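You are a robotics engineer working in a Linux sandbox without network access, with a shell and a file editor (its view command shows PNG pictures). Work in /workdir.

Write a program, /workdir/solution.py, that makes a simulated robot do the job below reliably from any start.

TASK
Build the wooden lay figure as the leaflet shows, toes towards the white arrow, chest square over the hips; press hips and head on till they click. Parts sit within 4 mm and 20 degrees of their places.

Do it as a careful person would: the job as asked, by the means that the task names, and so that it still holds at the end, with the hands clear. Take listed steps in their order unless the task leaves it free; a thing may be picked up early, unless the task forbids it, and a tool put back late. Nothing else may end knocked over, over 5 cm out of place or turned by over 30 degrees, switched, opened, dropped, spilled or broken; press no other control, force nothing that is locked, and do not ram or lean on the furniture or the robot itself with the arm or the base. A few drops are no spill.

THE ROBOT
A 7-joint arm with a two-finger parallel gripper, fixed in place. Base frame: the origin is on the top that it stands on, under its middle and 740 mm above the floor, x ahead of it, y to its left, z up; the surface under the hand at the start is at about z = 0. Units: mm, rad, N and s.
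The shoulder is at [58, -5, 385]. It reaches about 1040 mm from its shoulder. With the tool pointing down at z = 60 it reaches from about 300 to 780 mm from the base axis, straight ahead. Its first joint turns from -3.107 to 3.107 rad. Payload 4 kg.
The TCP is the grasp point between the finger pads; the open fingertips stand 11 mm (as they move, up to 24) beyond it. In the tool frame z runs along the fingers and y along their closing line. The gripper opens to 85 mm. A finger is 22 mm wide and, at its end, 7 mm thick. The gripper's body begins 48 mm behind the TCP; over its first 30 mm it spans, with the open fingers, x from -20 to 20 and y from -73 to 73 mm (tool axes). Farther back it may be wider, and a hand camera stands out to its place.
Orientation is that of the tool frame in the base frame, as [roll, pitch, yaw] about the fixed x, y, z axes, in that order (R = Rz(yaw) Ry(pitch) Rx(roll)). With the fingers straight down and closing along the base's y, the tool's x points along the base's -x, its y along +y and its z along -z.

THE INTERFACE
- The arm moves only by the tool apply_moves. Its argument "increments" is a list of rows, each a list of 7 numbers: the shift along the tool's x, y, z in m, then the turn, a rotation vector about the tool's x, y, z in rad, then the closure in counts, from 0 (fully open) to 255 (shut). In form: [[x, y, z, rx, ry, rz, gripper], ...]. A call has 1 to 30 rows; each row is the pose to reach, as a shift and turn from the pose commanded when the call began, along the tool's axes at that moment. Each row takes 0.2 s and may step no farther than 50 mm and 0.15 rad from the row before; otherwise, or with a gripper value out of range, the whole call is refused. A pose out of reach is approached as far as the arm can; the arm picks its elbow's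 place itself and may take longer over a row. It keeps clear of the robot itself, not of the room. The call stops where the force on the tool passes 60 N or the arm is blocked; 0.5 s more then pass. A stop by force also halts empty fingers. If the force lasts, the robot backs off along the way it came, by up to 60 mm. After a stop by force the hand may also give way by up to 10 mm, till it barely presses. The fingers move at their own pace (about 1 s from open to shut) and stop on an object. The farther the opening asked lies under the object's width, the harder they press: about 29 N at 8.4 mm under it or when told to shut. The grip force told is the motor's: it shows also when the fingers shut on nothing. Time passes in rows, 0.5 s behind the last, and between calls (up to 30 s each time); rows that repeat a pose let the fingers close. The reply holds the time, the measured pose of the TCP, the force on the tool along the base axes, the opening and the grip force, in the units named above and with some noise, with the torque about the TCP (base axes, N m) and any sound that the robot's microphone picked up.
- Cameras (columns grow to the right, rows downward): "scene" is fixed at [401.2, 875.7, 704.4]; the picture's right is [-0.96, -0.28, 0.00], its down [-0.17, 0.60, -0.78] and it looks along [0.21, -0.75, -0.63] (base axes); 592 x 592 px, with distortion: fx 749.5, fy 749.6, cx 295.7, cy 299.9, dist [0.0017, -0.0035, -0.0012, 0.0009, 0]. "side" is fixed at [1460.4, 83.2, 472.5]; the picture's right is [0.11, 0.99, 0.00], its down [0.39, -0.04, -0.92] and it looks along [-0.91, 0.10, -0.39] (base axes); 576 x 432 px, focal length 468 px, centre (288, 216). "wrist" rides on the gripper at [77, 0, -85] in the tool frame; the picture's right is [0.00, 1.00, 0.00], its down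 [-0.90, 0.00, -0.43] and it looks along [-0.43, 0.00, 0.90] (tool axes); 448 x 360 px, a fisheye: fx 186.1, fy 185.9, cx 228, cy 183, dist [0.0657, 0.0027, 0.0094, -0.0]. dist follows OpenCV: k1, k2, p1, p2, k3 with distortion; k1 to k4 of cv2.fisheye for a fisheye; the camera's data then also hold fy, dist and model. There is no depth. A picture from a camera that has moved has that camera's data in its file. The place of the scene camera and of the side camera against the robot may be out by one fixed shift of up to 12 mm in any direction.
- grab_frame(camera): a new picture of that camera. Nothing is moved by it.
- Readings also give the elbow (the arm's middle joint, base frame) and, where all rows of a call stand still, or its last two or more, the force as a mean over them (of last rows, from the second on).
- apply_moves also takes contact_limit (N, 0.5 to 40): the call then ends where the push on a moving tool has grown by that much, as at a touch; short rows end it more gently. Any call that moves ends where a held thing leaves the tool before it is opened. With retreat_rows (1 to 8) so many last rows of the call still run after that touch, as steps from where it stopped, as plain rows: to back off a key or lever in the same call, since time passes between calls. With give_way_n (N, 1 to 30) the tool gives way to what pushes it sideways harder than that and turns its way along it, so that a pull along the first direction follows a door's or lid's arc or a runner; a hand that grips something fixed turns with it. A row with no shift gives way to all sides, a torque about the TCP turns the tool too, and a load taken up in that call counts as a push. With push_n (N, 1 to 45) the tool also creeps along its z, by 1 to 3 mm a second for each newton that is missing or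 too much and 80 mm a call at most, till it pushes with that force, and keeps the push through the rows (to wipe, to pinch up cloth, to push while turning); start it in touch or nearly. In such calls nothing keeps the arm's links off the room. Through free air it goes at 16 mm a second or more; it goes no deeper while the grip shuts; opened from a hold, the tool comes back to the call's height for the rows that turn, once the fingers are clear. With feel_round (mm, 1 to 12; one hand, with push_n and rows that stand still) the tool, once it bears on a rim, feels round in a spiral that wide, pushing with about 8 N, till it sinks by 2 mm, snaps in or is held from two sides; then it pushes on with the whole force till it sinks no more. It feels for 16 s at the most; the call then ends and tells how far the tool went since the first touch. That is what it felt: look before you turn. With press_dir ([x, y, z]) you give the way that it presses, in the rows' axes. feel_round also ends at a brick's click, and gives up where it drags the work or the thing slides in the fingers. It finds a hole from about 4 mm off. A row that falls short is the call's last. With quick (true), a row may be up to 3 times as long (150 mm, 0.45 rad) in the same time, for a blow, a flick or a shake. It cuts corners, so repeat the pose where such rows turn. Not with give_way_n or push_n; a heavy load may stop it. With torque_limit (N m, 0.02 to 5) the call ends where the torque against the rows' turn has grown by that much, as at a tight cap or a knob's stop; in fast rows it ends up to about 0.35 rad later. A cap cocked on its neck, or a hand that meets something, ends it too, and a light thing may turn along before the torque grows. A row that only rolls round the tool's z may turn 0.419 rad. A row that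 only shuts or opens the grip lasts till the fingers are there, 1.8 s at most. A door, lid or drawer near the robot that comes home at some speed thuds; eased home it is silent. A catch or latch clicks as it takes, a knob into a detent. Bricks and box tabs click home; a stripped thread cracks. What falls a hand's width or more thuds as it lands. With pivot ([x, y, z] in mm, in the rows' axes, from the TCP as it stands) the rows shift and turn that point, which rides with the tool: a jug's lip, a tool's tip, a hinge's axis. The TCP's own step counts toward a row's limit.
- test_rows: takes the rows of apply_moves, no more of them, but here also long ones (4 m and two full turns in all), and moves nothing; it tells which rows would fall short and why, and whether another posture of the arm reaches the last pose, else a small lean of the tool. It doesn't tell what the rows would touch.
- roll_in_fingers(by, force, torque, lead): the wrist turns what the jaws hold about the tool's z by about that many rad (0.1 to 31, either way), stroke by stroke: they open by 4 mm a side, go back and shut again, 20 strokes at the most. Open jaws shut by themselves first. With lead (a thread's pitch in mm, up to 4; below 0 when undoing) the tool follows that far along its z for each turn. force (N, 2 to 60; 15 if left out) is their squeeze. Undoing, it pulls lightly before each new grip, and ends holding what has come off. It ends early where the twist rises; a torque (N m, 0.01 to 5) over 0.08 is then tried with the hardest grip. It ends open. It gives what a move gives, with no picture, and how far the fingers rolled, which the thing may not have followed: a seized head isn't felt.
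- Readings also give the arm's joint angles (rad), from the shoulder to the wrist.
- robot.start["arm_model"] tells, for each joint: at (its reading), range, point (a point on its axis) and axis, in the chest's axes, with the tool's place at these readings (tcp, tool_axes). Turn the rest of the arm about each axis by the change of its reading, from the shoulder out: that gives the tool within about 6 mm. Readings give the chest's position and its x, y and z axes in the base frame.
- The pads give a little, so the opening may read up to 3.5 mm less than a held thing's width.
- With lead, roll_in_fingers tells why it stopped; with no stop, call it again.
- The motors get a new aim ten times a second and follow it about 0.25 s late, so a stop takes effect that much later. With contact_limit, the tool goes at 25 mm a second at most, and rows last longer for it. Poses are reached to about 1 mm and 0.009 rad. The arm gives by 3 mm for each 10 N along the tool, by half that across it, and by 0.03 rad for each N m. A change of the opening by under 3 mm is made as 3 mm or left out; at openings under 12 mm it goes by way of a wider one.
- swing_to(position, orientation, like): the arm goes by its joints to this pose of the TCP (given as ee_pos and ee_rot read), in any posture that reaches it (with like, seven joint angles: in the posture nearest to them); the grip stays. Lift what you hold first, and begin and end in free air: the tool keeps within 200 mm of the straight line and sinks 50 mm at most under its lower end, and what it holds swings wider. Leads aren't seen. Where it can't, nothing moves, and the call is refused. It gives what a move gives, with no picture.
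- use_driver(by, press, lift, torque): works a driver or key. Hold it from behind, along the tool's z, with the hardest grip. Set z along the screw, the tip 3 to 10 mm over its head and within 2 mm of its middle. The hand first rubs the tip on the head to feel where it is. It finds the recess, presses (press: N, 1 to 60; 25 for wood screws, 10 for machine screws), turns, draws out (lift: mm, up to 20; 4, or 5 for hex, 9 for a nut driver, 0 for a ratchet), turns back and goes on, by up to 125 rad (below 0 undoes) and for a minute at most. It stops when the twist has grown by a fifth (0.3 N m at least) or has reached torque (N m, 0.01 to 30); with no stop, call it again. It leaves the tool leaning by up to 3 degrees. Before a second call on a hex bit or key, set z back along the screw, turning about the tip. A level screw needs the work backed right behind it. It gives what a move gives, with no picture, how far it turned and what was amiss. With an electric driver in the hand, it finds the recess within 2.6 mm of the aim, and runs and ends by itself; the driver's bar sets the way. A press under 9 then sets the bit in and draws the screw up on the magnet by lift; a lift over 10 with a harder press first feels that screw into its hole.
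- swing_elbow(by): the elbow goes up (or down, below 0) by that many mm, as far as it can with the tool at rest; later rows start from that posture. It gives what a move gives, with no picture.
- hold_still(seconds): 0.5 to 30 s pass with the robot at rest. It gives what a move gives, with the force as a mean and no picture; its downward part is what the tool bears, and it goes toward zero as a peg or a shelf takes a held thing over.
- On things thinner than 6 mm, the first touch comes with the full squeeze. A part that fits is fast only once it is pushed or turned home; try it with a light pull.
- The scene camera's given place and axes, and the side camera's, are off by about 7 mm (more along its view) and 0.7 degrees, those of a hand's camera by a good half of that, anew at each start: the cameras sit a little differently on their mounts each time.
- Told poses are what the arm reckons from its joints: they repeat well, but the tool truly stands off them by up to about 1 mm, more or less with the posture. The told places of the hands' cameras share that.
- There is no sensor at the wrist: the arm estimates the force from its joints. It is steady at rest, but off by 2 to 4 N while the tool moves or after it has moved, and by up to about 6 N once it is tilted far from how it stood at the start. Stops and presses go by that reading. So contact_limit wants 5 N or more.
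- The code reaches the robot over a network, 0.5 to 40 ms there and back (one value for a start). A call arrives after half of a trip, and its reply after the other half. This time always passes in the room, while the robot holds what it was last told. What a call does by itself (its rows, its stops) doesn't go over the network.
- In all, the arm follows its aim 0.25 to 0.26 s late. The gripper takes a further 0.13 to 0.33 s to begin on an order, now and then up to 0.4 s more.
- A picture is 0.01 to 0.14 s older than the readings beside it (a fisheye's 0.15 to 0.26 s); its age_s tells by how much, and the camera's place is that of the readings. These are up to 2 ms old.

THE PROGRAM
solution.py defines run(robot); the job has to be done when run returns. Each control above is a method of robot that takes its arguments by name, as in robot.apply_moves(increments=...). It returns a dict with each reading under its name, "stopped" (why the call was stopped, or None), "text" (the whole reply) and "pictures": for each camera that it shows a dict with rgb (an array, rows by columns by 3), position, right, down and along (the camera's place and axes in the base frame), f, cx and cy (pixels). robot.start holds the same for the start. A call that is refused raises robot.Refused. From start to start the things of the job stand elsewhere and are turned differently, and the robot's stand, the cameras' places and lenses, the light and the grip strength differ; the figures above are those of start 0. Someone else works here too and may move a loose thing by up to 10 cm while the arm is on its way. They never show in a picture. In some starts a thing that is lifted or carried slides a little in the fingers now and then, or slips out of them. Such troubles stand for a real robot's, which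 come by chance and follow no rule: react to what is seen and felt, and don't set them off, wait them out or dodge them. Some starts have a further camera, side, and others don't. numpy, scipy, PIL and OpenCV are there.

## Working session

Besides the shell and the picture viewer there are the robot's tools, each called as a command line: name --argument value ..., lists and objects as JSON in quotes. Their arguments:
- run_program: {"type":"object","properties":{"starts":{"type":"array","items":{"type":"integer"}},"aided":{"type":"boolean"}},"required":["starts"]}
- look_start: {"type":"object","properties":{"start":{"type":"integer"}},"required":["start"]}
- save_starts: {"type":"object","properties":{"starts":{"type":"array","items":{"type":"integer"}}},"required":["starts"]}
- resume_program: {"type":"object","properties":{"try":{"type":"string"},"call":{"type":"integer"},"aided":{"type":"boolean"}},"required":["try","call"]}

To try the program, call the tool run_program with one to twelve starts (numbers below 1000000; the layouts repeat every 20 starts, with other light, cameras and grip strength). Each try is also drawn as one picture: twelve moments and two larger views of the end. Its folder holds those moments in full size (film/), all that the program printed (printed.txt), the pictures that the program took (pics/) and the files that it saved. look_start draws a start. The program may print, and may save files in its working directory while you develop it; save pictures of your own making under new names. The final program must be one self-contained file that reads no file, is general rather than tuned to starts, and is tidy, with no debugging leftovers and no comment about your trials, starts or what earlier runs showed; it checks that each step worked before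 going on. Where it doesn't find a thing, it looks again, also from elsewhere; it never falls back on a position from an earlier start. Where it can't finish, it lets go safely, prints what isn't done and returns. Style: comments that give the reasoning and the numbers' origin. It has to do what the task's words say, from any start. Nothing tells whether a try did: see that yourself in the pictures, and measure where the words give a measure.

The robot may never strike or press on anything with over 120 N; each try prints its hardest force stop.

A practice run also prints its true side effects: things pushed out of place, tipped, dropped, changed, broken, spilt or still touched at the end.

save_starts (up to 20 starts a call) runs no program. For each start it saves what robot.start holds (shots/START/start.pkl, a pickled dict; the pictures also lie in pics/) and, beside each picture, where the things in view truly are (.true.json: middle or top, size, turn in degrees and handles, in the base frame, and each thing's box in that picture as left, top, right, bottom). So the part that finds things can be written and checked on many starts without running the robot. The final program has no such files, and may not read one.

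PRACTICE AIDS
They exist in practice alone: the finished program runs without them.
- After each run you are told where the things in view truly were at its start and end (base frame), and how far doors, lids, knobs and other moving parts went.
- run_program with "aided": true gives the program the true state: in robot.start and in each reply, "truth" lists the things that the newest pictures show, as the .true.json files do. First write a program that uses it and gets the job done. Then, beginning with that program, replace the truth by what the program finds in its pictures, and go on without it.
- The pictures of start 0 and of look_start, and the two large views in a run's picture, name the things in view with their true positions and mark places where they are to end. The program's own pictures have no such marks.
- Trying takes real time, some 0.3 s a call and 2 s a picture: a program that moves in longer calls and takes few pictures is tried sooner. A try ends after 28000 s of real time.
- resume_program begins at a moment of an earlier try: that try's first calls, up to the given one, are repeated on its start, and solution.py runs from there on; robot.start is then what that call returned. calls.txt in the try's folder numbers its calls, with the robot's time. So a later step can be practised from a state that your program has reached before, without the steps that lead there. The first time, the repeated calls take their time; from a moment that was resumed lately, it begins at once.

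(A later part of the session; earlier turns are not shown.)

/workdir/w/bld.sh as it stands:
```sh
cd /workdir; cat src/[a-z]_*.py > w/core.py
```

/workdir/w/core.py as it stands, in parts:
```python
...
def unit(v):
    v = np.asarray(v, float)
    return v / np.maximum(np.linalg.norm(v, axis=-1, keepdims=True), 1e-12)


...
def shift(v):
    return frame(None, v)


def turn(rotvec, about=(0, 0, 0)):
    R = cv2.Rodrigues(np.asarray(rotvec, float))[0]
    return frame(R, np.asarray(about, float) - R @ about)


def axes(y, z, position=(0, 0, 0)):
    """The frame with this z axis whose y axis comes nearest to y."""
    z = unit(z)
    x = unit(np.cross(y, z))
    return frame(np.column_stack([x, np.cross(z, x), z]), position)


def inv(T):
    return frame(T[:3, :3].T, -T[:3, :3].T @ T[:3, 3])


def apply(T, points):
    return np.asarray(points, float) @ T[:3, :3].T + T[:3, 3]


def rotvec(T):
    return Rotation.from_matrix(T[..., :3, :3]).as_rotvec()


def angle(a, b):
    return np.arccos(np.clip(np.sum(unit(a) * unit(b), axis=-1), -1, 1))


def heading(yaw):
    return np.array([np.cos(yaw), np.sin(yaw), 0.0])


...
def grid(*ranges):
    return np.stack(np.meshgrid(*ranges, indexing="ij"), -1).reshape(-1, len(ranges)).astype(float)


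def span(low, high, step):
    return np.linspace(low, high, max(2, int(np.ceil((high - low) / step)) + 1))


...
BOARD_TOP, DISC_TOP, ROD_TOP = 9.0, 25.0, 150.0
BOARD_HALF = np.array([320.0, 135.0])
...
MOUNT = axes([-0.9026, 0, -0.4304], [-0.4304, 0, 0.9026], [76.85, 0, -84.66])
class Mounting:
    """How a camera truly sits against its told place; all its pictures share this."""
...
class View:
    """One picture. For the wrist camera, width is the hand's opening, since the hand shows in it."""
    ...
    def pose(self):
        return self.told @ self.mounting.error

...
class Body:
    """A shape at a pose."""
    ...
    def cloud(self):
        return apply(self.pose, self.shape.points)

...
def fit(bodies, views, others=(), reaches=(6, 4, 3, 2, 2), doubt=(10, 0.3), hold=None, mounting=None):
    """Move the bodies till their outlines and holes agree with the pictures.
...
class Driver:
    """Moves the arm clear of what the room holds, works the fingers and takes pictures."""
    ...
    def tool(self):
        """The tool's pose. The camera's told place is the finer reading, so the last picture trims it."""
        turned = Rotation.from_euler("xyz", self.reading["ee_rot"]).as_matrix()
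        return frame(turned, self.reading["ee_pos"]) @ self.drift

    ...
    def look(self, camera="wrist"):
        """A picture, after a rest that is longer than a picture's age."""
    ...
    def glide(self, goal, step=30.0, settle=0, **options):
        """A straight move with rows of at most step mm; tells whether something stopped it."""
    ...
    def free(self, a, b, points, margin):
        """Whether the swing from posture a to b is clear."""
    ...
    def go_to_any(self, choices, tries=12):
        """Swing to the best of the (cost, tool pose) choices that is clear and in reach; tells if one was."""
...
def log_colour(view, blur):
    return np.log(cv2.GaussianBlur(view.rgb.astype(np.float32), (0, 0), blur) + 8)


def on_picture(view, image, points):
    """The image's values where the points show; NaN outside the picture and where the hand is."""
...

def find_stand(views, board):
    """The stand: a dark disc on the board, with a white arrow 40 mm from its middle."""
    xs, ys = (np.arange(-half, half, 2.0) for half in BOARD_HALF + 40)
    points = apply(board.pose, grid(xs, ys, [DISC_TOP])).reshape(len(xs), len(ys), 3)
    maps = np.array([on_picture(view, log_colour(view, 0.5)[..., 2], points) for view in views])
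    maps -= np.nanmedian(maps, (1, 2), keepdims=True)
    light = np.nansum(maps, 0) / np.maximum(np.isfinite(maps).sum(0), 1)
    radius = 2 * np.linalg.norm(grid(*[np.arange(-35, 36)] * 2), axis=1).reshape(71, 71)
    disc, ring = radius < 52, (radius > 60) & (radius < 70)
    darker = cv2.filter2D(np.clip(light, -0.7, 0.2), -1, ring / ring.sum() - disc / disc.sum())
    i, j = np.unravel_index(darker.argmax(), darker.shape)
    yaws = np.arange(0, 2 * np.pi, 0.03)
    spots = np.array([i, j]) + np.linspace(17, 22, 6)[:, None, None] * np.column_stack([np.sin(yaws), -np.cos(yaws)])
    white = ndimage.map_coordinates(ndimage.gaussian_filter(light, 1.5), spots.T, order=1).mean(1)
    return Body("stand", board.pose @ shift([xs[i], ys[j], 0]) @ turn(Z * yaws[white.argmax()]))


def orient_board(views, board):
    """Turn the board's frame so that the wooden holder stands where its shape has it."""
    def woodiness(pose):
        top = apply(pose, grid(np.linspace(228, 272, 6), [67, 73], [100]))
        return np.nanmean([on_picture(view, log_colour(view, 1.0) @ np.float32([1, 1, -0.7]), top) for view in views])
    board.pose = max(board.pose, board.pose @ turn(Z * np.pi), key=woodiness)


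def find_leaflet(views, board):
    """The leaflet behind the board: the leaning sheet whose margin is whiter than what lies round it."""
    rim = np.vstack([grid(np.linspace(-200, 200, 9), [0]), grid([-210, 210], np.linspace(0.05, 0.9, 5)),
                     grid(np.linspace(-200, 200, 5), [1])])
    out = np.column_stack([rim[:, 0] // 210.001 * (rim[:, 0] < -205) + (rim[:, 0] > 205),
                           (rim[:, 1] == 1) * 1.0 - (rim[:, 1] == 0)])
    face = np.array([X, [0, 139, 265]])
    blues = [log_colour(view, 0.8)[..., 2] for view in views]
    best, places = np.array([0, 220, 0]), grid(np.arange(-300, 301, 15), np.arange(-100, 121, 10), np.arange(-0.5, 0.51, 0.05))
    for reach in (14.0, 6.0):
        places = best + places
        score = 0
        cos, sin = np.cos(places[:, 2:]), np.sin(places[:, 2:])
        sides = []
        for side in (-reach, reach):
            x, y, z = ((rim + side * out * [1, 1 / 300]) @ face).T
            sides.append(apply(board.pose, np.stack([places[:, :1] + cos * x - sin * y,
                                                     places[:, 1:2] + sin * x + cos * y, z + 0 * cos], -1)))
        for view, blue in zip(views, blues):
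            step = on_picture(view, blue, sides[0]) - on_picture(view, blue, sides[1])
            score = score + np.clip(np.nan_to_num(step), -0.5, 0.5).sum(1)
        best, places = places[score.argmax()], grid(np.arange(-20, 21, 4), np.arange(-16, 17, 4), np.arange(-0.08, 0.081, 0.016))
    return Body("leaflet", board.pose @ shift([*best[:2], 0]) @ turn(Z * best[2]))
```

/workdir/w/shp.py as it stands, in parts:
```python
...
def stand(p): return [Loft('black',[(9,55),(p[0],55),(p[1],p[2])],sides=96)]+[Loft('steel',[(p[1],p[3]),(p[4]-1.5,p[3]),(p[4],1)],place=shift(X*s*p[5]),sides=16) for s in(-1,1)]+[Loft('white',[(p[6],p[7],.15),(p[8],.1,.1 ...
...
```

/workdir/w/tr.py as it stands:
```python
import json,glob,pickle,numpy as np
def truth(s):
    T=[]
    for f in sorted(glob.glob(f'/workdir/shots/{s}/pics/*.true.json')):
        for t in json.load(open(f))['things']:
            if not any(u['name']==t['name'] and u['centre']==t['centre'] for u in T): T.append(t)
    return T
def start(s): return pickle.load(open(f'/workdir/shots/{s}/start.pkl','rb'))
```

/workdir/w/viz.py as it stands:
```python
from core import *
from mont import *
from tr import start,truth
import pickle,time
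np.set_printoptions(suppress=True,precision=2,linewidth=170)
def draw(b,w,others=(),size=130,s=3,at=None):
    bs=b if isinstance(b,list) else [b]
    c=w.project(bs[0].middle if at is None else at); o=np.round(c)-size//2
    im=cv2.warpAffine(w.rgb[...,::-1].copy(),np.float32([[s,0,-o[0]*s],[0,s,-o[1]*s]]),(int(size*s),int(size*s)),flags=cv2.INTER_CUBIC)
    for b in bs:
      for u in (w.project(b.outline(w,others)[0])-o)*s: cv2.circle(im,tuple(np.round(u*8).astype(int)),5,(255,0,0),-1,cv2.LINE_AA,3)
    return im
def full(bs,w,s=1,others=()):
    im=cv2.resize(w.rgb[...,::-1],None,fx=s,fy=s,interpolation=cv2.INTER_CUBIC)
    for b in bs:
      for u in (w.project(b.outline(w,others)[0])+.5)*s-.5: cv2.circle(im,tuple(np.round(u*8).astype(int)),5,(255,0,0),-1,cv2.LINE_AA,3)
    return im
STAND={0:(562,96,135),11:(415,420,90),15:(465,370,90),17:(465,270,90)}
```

```bash
cd /workdir/src; python3 - <<'E'
s=open('h_find.py').read()
a=s.index('def find_stand'); b=s.index('def find_leaflet')
s=s[:a]+'''def find_stand(views, board):
    """The stand: a dark disc on the board, with a white arrow 40 mm from its middle."""
    xs, ys = (np.arange(-half, half, 2.0) for half in BOARD_HALF)
    points = apply(board.pose, grid(xs, ys, [DISC_TOP])).reshape(len(xs), len(ys), 3)
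    maps = np.array([on_picture(view, log_colour(view, 0.5)[..., 2], points) for view in views])
    maps -= np.nanmedian(maps, (1, 2), keepdims=True)
    light = np.nansum(maps, 0) / np.maximum(np.isfinite(maps).sum(0), 1)
    radius = 2 * np.linalg.norm(grid(*[np.arange(-35, 36)] * 2), axis=1).reshape(71, 71)
    disc, ring = radius < 52, (radius > 60) & (radius < 70)
    darker = cv2.filter2D(np.clip(light, -0.7, 0.2), -1, ring / ring.sum() - disc / disc.sum())
    white = ndimage.gaussian_filter(light, 2) - ndimage.median_filter(light, 21)
    yaws = np.arange(0, 2 * np.pi, 0.05)
    scores = np.array([darker + 0.5 * np.roll(white, np.round(20 * heading(yaw + np.pi / 2)[:2]).astype(int), (0, 1))
                       for yaw in yaws])[:, 27:-27, 27:-27]
    k, i, j = np.unravel_index(scores.argmax(), scores.shape)
    return Body("stand", board.pose @ shift([xs[i + 27], ys[j + 27], 0]) @ turn(Z * yaws[k]))


def orient_board(views, board):
    """Turn the board's frame so that the wooden holder stands where its shape has it."""
    def match(pose):
        return fit([Body("holder", pose)], views, reaches=(6, 4, 2), doubt=(5, 0.01))[0]
    board.pose = max(board.pose, board.pose @ turn(Z * np.pi), key=match)


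def level(height):
    """A hold for fit: the body stands upright with its origin at this height."""
    def rows(body):
        lean = np.cross(body.pose[:3, 2], Z)
        return np.array([[0, 0, 1, 0, 0, 0, height - body.pose[2, 3]],
                         [0, 0, 0, 300, 0, 0, 300 * lean[0]], [0, 0, 0, 0, 300, 0, 300 * lean[1]]]) * 3
    return rows


'''+s[b:]
s=s.replace('''rim[:, 0] // 210.001 * (rim[:, 0] < -205) + (rim[:, 0] > 205),
                           (rim[:, 1] == 1) * 1.0 - (rim[:, 1] == 0)])''','''np.trunc(rim[:, 0] / 210), np.trunc(2 * rim[:, 1] - 1)])''')
open('h_find.py','w').write(s)
E
cat > k_job.py <<'E'
# --------------------------------------------------------------------------
# The job
# --------------------------------------------------------------------------

def camera_poses(eye, target, rolls=12, dips=(0.0, 0.25, 0.5)):
    """Tool poses that put the wrist camera at eye and show target, clear of the fingers.

    A dip shows the target that far above the picture's middle. Gives (dip, pose) pairs.
    """
    straight = axes(X if abs(unit(target - eye)[0]) < 0.9 else Y, target - eye, eye)
    return [(dip, straight @ turn(Z * roll) @ turn(-X * dip) @ inv(MOUNT))
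            for roll in np.arange(rolls) * 2 * np.pi / rolls for dip in dips]


class Survey:
    """Looks the table over: the board, the stand, what is in the way, and the camera's own mounting."""

    def __init__(self, driver):
        self.driver, self.room = driver, driver.room
        self.views = []

    def view_from(self, eye, target, prefer=None):
        """Take a picture of target from eye, or from as near to eye as the arm gets."""
        for nearer in (0, 50, 110):
            moved = eye + nearer * (0.3 * Z - unit(eye * [1, 1, 0]))
            choices = [(0.5 * abs(dip - 0.3) + 0.3 * angle(T[:3, 2], -Z) + (prefer(T) if prefer else 0), T)
                       for dip, T in camera_poses(moved, target)]
            if self.driver.go_to_any(choices):
                self.views.append(self.driver.look())
                return self.views[-1]
        return None

    def find_board(self):
        driver, room = self.driver, self.room
        # Till the leaflet is found, nothing below its height of 265 mm counts as free.
        room.clouds["unseen"] = grid(span(150, 1000, 15), span(-600, 900, 15), [268])
        driver.glide(shift(Z * max(0, 335 - driver.tool[2, 3])) @ driver.tool)
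        self.views.append(driver.look())
        self.scene = driver.look("scene")
        board = find_board([self.scene, *self.views])
        for x in (-130, 130):
            self.view_from(apply(board.pose, [x, 0, 430]), apply(board.pose, [x / 2, 0, 0]))
        board = find_board([self.scene, *self.views])
        wrist = driver.mountings["wrist"]
        fit([board], self.views, reaches=(8, 6, 4, 3), hold=level(0), mounting=wrist)
        orient_board(self.views, board)
        self.stand = find_stand(self.views[1:], board)
        fit([self.stand, board], self.views, reaches=(4, 3, 2), hold=level(0), mounting=wrist)
        self.board = room.board = board
        self.leaflet = find_leaflet([self.scene, *self.views], board)
        del room.clouds["unseen"]
        # Till the parts and the cloth are found, nothing below their height counts as free.
        room.clouds["unseen"] = apply(board.pose, grid(span(-650, 650, 15), span(-250, 350, 15), [115]))
        self.note_fixtures()

    def note_fixtures(self):
        self.holder, self.pins = Body("holder", self.board.pose), Body("pins", self.board.pose)
        for body in (self.holder, self.pins, self.stand, self.leaflet):
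            self.room.clouds[body.kind] = body.cloud()

    def calibrate(self):
        """See the stand from four sides, the hand rolled and tilted differently each time."""
        middle, wrist = apply(self.stand.pose, 60 * Z), self.driver.mountings["wrist"]
        for k in range(4):
            side = self.stand.pose[:3, :3] @ heading(np.pi / 4 + k * np.pi / 2)
            self.view_from(middle + 120 * side + 180 * Z, middle, lambda T: 1.5 * angle(T[:3, 0], side))
        fit([self.stand, self.board], self.views, hold=level(0), mounting=wrist)

    def overview(self):
        """Pictures from 280 mm up, in two rows along the board and 30 mm past its ends."""
        for x, y in [(x, 105) for x in np.linspace(350, -350, 5)] + [(x, -125) for x in np.linspace(-350, 350, 5)]:
            self.view_from(apply(self.board.pose, [x, y, 285]), apply(self.board.pose, [0.85 * x, 0.6 * y, 0]))
        fit([self.stand, self.board], self.views, reaches=(3, 2, 2), hold=level(0), mounting=self.driver.mountings["wrist"])
        self.note_fixtures()


E
cat > ../w/dev_hook.py <<'E'

import pickle, time, traceback, zlib
class Rec:
    def __init__(s,robot): s.r=robot; s.start=robot.start; s.Refused=robot.Refused; s.pics=[]; s.last=robot.start; s.n=0; s.log=[]; s.t=0
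    def __getattr__(s,name):
        f=getattr(s.r,name)
        def g(**k):
            s.n+=1; t=time.time()
            r=f(**k); s.t+=time.time()-t
            if name=='grab_frame':
                s.pics.append((s.n,k['camera'],r['pictures'][k['camera']],s.last['gripper_width']))
            elif 'ee_pos' in r: s.last=r
            s.log.append((s.n,name,k,r.get('text'),r.get('truth')))
            return r
        return g
E
cat > ../w/explore3.py <<'E'
def run(robot):
    robot=Rec(robot); t=time.time()
    d=Driver(robot); s=Survey(d)
    try:
        s.find_board(); s.calibrate(); s.overview()
        robot.grab_frame(camera='scene')
        E=d.mountings['wrist'].error
        print(len(s.views),s.stand.pose[:3,3].round(2),np.degrees(rotvec(s.stand.pose)).round(2),E[:3,3].round(2),(rotvec(E)*1000).round(1),round(time.time()-t),round(robot.t))
    finally:
        pickle.dump(dict(pics=robot.pics,log=robot.log,E=d.mountings['wrist'].error,board=s.board.pose,stand=s.stand.pose,leaflet=s.leaflet.pose),open('log.pkl','wb'))
E
cd ../w; sh bld.sh; python3 -c "
from viz import *
for s in range(20):
    d=start(s);t=time.time()
    vs=[View(p,Mounting(),85. if c=='wrist' else None) for c,p in d['pictures'].items() if c!='side']
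    b=find_board(vs); st=find_stand(vs[:1],b)
    print(s,(inv(b.pose)@st.pose)[:2,3].round(),round(np.degrees(rotvec(st.pose)[2])),end='; ')
"; cat core.py dev_hook.py explore3.py > ../solution.py
```

```text
0 [24.  5.] 90; 1 [ 6. 19.] 78; 2 [10. 21.] 76; 3 [12. 19.] 76; 4 [ 6. 17.] 122; 5 [-8.  9.] 178; 6 [12. 11.] 73; 7 [10. 23.] 76; 8 [206.  33.] -154; 9 [14. 15.] 65; 10 [-10.   1.] 141; 11 [ 6. 21.] 76; 12 [-30.  21.] -176; 13 [30.  5.] 76; 14 [-10.   9.] 138; 15 [12.  9.] 13; 16 [12. 11.] 41; 17 [-32.  -3.] 152; 18 [-40.  11.] 10; 19 [-28.  15.] -179; 
```

run_program --starts '[0,1]' --aided true

```text
start 0: the program ran to its end; ended at 95 s after 63 calls; force stops 0; side effects: none; picture: runs/005_start0/film.png
truly, at the start (base frame, mm): figure shin middle [659.0, -14.0, 40.0], turned 5.0 degrees; figure thigh middle [731.0, 9.0, 37.0], turned 80.0 degrees; figure shin middle [359.0, 139.0, 40.0], turned -128.0 degrees; figure thigh middle [474.0, 167.0, 37.0], turned 123.0 degrees; figure waist ball middle [709.0, -70.0, 17.0], turned -115.0 degrees; figure chest middle [677.0, 147.0, 34.0], turned 24.0 degrees; figure arm middle [543.0, 395.0, 6.0], turned -155.0 degrees; figure arm middle [517.0, 310.0, 15.0], turned -48.0 degrees; figure hips middle [877.0, 12.0, 15.0], turned 58.0 degrees; figure head middle [335.0, 343.0, 14.0], turned -179.0 degrees; lay figure leaflet middle [383.0, -112.0, 133.0], turned 138.0 degrees; yellow t-shirt middle [789.0, -344.0, 32.0], its own corners (two of the hem, then the upper outer ends) [[718.0, -294.0, 2.0], [786.0, -335.0, 1.0], [753.0, -447.0, 1.0], [801.0, -251.0, 1.0]], the middle of its top edge [833.0, -427.0, 2.0], 21% lying open
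truly, at the end (base frame, mm): figure shin middle [659.0, -14.0, 40.0], turned 5.0 degrees; figure thigh middle [731.0, 9.0, 37.0], turned 80.0 degrees; figure shin middle [359.0, 139.0, 40.0], turned -128.0 degrees; figure thigh middle [474.0, 167.0, 37.0], turned 123.0 degrees; figure waist ball middle [709.0, -70.0, 17.0], turned -115.0 degrees; figure chest middle [677.0, 147.0, 34.0], turned 24.0 degrees; figure arm middle [543.0, 395.0, 6.0], turned -155.0 degrees; figure arm middle [517.0, 310.0, 15.0], turned -48.0 degrees; figure hips middle [877.0, 12.0, 15.0], turned 58.0 degrees; figure head middle [335.0, 343.0, 14.0], turned -179.0 degrees; lay figure board middle [576.0, 110.0, 55.0], turned 135.0 degrees; figure stand middle [562.0, 96.0, 80.0], turned 135.0 degrees; folded yellow t-shirt middle [120.0, 332.0, 37.0], turned 136.0 degrees; folded yellow t-shirt middle [116.0, 322.0, 16.0], turned 134.0 degrees; shirt board middle [120.0, 325.0, 3.0], turned 135.0 degrees
17 [561.81  95.28   0.58] [ 6.0000e-02 -1.0000e-02  1.3525e+02] [ 0.9  -0.2  -7.87] [-8.1 -5.4  8.5] 65 61

start 1: the program ran to its end; ended at 93 s after 62 calls; force stops 0; side effects: none; picture: runs/005_start1/film.png
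truly, at the start (base frame, mm): figure shin middle [497.0, 239.0, 40.0], turned 127.0 degrees; figure thigh middle [440.0, 76.0, 37.0], turned 155.0 degrees; figure shin middle [364.0, 539.0, 40.0], turned 65.0 degrees; figure thigh middle [635.0, 445.0, 28.0], turned 83.0 degrees; figure waist ball middle [490.0, 154.0, 17.0], turned 33.0 degrees; figure chest middle [613.0, 320.0, 34.0], turned 132.0 degrees; figure arm middle [604.0, 633.0, 15.0], turned 60.0 degrees; figure arm middle [424.0, 549.0, 15.0], turned 80.0 degrees; figure hips middle [372.0, 148.0, 16.0], turned -99.0 degrees; figure head middle [500.0, 585.0, 21.0], turned -151.0 degrees; yellow t-shirt middle [314.0, -101.0, 32.0], its own corners (two of the hem, then the upper outer ends) [[300.0, -16.0, 2.0], [318.0, -93.0, 1.0], [216.0, -149.0, 1.0], [388.0, -44.0, 1.0]], the middle of its top edge [287.0, -191.0, 2.0], 21% lying open; figure stand middle [465.0, 370.0, 80.0], turned 90.0 degrees; lay figure board middle [485.0, 370.0, 55.0], turned 90.0 degrees
truly, at the end (base frame, mm): figure shin middle [497.0, 239.0, 40.0], turned 127.0 degrees; figure thigh middle [440.0, 76.0, 37.0], turned 155.0 degrees; figure shin middle [364.0, 539.0, 40.0], turned 65.0 degrees; figure thigh middle [635.0, 445.0, 28.0], turned 83.0 degrees; figure waist ball middle [490.0, 154.0, 17.0], turned 33.0 degrees; figure chest middle [613.0, 320.0, 34.0], turned 132.0 degrees; figure arm middle [604.0, 633.0, 15.0], turned 60.0 degrees; figure arm middle [424.0, 549.0, 15.0], turned 80.0 degrees; figure hips middle [372.0, 148.0, 16.0], turned -99.0 degrees; figure head middle [500.0, 585.0, 21.0], turned -151.0 degrees; lay figure board middle [485.0, 370.0, 55.0], turned 90.0 degrees; figure stand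 middle [465.0, 370.0, 80.0], turned 90.0 degrees; folded yellow t-shirt middle [320.0, 850.0, 37.0], turned 91.0 degrees; folded yellow t-shirt middle [310.0, 846.0, 16.0], turned 89.0 degrees; shirt board middle [315.0, 845.0, 3.0], turned 90.0 degrees
17 [466.03 370.67   0.6 ] [-1.000e-02 -3.000e-02  9.005e+01] [ 0.22  1.58 -7.97] [ 4.4  7.9 -6.4] 66 62
```

```bash
cd /workdir; ls; ls src w runs; wc -l src/*; cat w/bld.sh; cat src/a_head.py src/b_kin.py
```

```text
pics
runs
shots
solution.py
src
start0
w
runs:
002_start14
003_start14
004_start14
005_start0
005_start1

src:
a_head.py
b_kin.py
d_shape.py
e_view.py
f_room.py
g_drive.py
h_find.py
k_job.py

w:
a.png
b.png
ba0.py
bld.sh
cal14.pkl
core.py
dev_hook.py
explore2.py
explore3.py
geo.py
m0.png
m1.png
m2.png
m3.png
mont.py
rect.py
shapes1.pkl
shp.py
shp1.py
tr.py
viz.py
   89 src/a_head.py
  109 src/b_kin.py
  149 src/d_shape.py
  238 src/e_view.py
   59 src/f_room.py
  158 src/g_drive.py
  103 src/h_find.py
   76 src/k_job.py
  981 total
cd /workdir; cat src/[a-z]_*.py > w/core.py
import itertools

import cv2
import numpy as np
from scipy import ndimage
from scipy.optimize import least_squares
from scipy.spatial import ConvexHull, cKDTree
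from scipy.spatial.transform import Rotation

X, Y, Z = np.eye(3)


# --------------------------------------------------------------------------
# Poses are 4 x 4 matrices, in mm and rad.
# --------------------------------------------------------------------------

def unit(v):
    v = np.asarray(v, float)
    return v / np.maximum(np.linalg.norm(v, axis=-1, keepdims=True), 1e-12)


def frame(rotation=None, position=(0, 0, 0)):
    T = np.eye(4)
    if rotation is not None:
        T[:3, :3] = rotation
    T[:3, 3] = position
    return T


def shift(v):
    return frame(None, v)


def turn(rotvec, about=(0, 0, 0)):
    R = cv2.Rodrigues(np.asarray(rotvec, float))[0]
    return frame(R, np.asarray(about, float) - R @ about)


def axes(y, z, position=(0, 0, 0)):
    """The frame with this z axis whose y axis comes nearest to y."""
    z = unit(z)
    x = unit(np.cross(y, z))
    return frame(np.column_stack([x, np.cross(z, x), z]), position)


def inv(T):
    return frame(T[:3, :3].T, -T[:3, :3].T @ T[:3, 3])


def apply(T, points):
    return np.asarray(points, float) @ T[:3, :3].T + T[:3, 3]


def rotvec(T):
    return Rotation.from_matrix(T[..., :3, :3]).as_rotvec()


def angle(a, b):
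    return np.arccos(np.clip(np.sum(unit(a) * unit(b), axis=-1), -1, 1))


def heading(yaw):
    return np.array([np.cos(yaw), np.sin(yaw), 0.0])


def between(A, B, share):
    """The pose that lies this share of the straight way from A to B."""
    D = inv(A) @ B
    return A @ shift(share * D[:3, 3]) @ turn(share * rotvec(D))


def grid(*ranges):
    return np.stack(np.meshgrid(*ranges, indexing="ij"), -1).reshape(-1, len(ranges)).astype(float)


def span(low, high, step):
    return np.linspace(low, high, max(2, int(np.ceil((high - low) / step)) + 1))


def box_points(low, high, step):
    """Points on the faces of an upright box."""
    points = grid(*[span(a, b, step) for a, b in zip(low, high)])
    return points[(np.isclose(points, low) | np.isclose(points, high)).any(1)]


class Trouble(Exception):
    """A step did not work out; the message says which."""


# --------------------------------------------------------------------------
# The arm: its joints, and the room that it and the hand take up
# --------------------------------------------------------------------------

class Kinematics:
    """Forward and inverse kinematics from robot.start["arm_model"], for many postures at once."""

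    def __init__(self, start):
        model = start["arm_model"]
        chest = frame(np.array(start["chest axes"], float).T, start["chest position"])
        self.at = np.array(model["at"], float)
        self.low, self.high = np.array(model["range"], float).T
        self.points = apply(chest, model["point"])
        self.axes = unit(np.array(model["axis"], float) @ chest[:3, :3].T)
        self.cross = np.array([np.cross(np.eye(3), a) for a in self.axes])
        tool = Rotation.from_matrix(np.array(model["tool_axes"], float).T).as_matrix()
        self.tool = chest @ frame(tool, model["tcp"])
        self.upper = np.linalg.norm(self.points[3] - self.points[1])
        self.fore = np.linalg.norm(self.points[5] - self.points[3])
        self.wrist = np.linalg.norm(self.tool[:3, 3] - self.points[5])

    def forward(self, q):
        """Tool poses, joint points and joint axes."""
        d = np.atleast_2d(q) - self.at
        R, t = np.tile(np.eye(3), (len(d), 1, 1)), np.zeros((len(d), 3))
        points, along = np.zeros((2, len(d), 7, 3))
        for i, K in enumerate(self.cross):
            points[:, i], along[:, i] = R @ self.points[i] + t, R @ self.axes[i]
            R = R @ (np.eye(3) + np.sin(d[:, i, None, None]) * K + (1 - np.cos(d[:, i, None, None])) * (K @ K))
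            t = points[:, i] - R @ self.points[i]
        T = np.tile(np.eye(4), (len(d), 1, 1))
        T[:, :3, :3], T[:, :3, 3] = R @ self.tool[:3, :3], R @ self.tool[:3, 3] + t
        return T, points, along

    def solve(self, goals, q, steps=12, margin=0.08):
        """Damped least squares from the postures q; gives the postures, and which of them arrived."""
        q = np.array(np.atleast_2d(q), float)
        goals = np.broadcast_to(goals, (len(q), 4, 4))
        lever = 200.0  # mm that count as much as one rad
        for step in range(steps + 1):
            T, points, along = self.forward(q)
            miss = np.hstack([goals[:, :3, 3] - T[:, :3, 3],
                              lever * rotvec(goals[:, :3, :3] @ T[:, :3, :3].transpose(0, 2, 1))])
            arrived = np.linalg.norm(miss, axis=1) < 1.0
            if step == steps or arrived.all():
                return q, arrived
            J = np.concatenate([np.cross(along, T[:, None, :3, 3] - points), lever * along], 2)
            move = (J @ np.linalg.solve(J.transpose(0, 2, 1) @ J + 100 * np.eye(6), miss[..., None]))[..., 0]
            move /= np.maximum(1, np.abs(move).max(1, keepdims=True) / 0.4)
            q = np.clip(q + move, self.low + margin, self.high - margin)

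    def postures(self, goal):
        """Elbow-up postures for a tool pose: five leans of the elbow, the wrist folded either way."""
        reach = goal[:3, 3] - self.wrist * goal[:3, 2] - self.points[1]
        fold = (reach @ reach - self.upper ** 2 - self.fore ** 2) / (2 * self.upper * self.fore)
        if abs(fold) > 0.995:
            return np.zeros((0, 7))
        bend, bearing = np.arccos(fold), np.arctan2(reach[1], reach[0])
        lift = angle(reach, Z) - np.arctan2(self.fore * np.sin(bend), self.upper + self.fore * fold)
        seeds = np.array([[bearing + 0.6 * lean * np.sin(bend), max(lift, 0.1), lean, bend, 0, 0, 0]
                          for lean in (0, -0.5, 0.5, -1.1, 1.1)])
        # The last three joints are z-y-z angles of the tool against the stretched-out wrist.
        rest = self.forward(seeds)[0][:, :3, :3].transpose(0, 2, 1) @ goal[:3, :3]
        b = np.arccos(np.clip(rest[:, 2, 2], -1, 1))
        a, c = np.arctan2(rest[:, 1, 2], rest[:, 0, 2]), np.arctan2(rest[:, 2, 1], -rest[:, 2, 0])
        seeds = np.vstack([seeds, seeds])
        seeds[:, 4:] = np.vstack([np.column_stack([-a, -b, -c]), np.column_stack([np.pi - a, b, np.pi - c])])
        seeds = (seeds + np.pi) % (2 * np.pi) - np.pi
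        q, arrived = self.solve(goal, np.clip(seeds, self.low + 0.1, self.high - 0.1))
        return q[arrived]

    def strain(self, q):
        """How near postures are to a joint's end or to a stretched elbow; 0 is at ease."""
        room = np.minimum(q - self.low, self.high - q)
        return (np.maximum(0, 1 - room / [0.5, 0.3, 0.5, 0.55, 0.6, 0.3, 0.6]) ** 2).sum(-1)


def finger_tip(width):
    """How far the fingertips stand beyond the TCP: they swing on 57 mm links, from 11 (open) to 24 mm."""
    return np.sqrt(57.15 ** 2 - (width / 2 - 4.9) ** 2) - 32.8


def hand_boxes(width):
    """The hand at this opening, as boxes (low and high corner) in the tool frame."""
    h, tip = width / 2, finger_tip(width)
    half = [([-11, h, tip - 20], [11, h + 7.5, tip]),
            ([-11, h, tip - 38], [11, h + 13, tip - 20]),
            ([-14, h, tip - 52], [14, h + 26, tip - 38]),
            ([-20, 0, -105], [20, max(h + 31, 60), -48]),
            ([-20, 0.5 * h, -48], [20, h + 31, tip - 48])]
    mirrored = [([a[0], -b[1], a[2]], [b[0], -a[1], b[2]]) for a, b in half]
    body = [([-41, -41, -175], [41, 41, -74]),  # the gripper's housing and the wrist
            ([-60, -20, -112], [-35, 20, -64]),  # a box opposite the camera
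            ([35, -17, -120], [100, 17, -80]),  # the camera on its bracket
            ([35, -47, -185], [80, 47, -135])]  # the arm's own camera housing
    return np.array(half + mirrored + body, float)


def box_gap(points, boxes):
    """Distance of each point from the nearest box, negative inside."""
    out = np.abs(points[..., None, :] - boxes.mean(1)) - (boxes[:, 1] - boxes[:, 0]) / 2
    return (np.linalg.norm(np.maximum(out, 0), axis=-1) + np.minimum(out.max(-1), 0)).min(-1)


def segment_gap(points, a, b):
    along = np.clip((points - a) @ (b - a) / ((b - a) @ (b - a)), 0, 1)
    return np.linalg.norm(points - a - along[:, None] * (b - a), axis=1)
```

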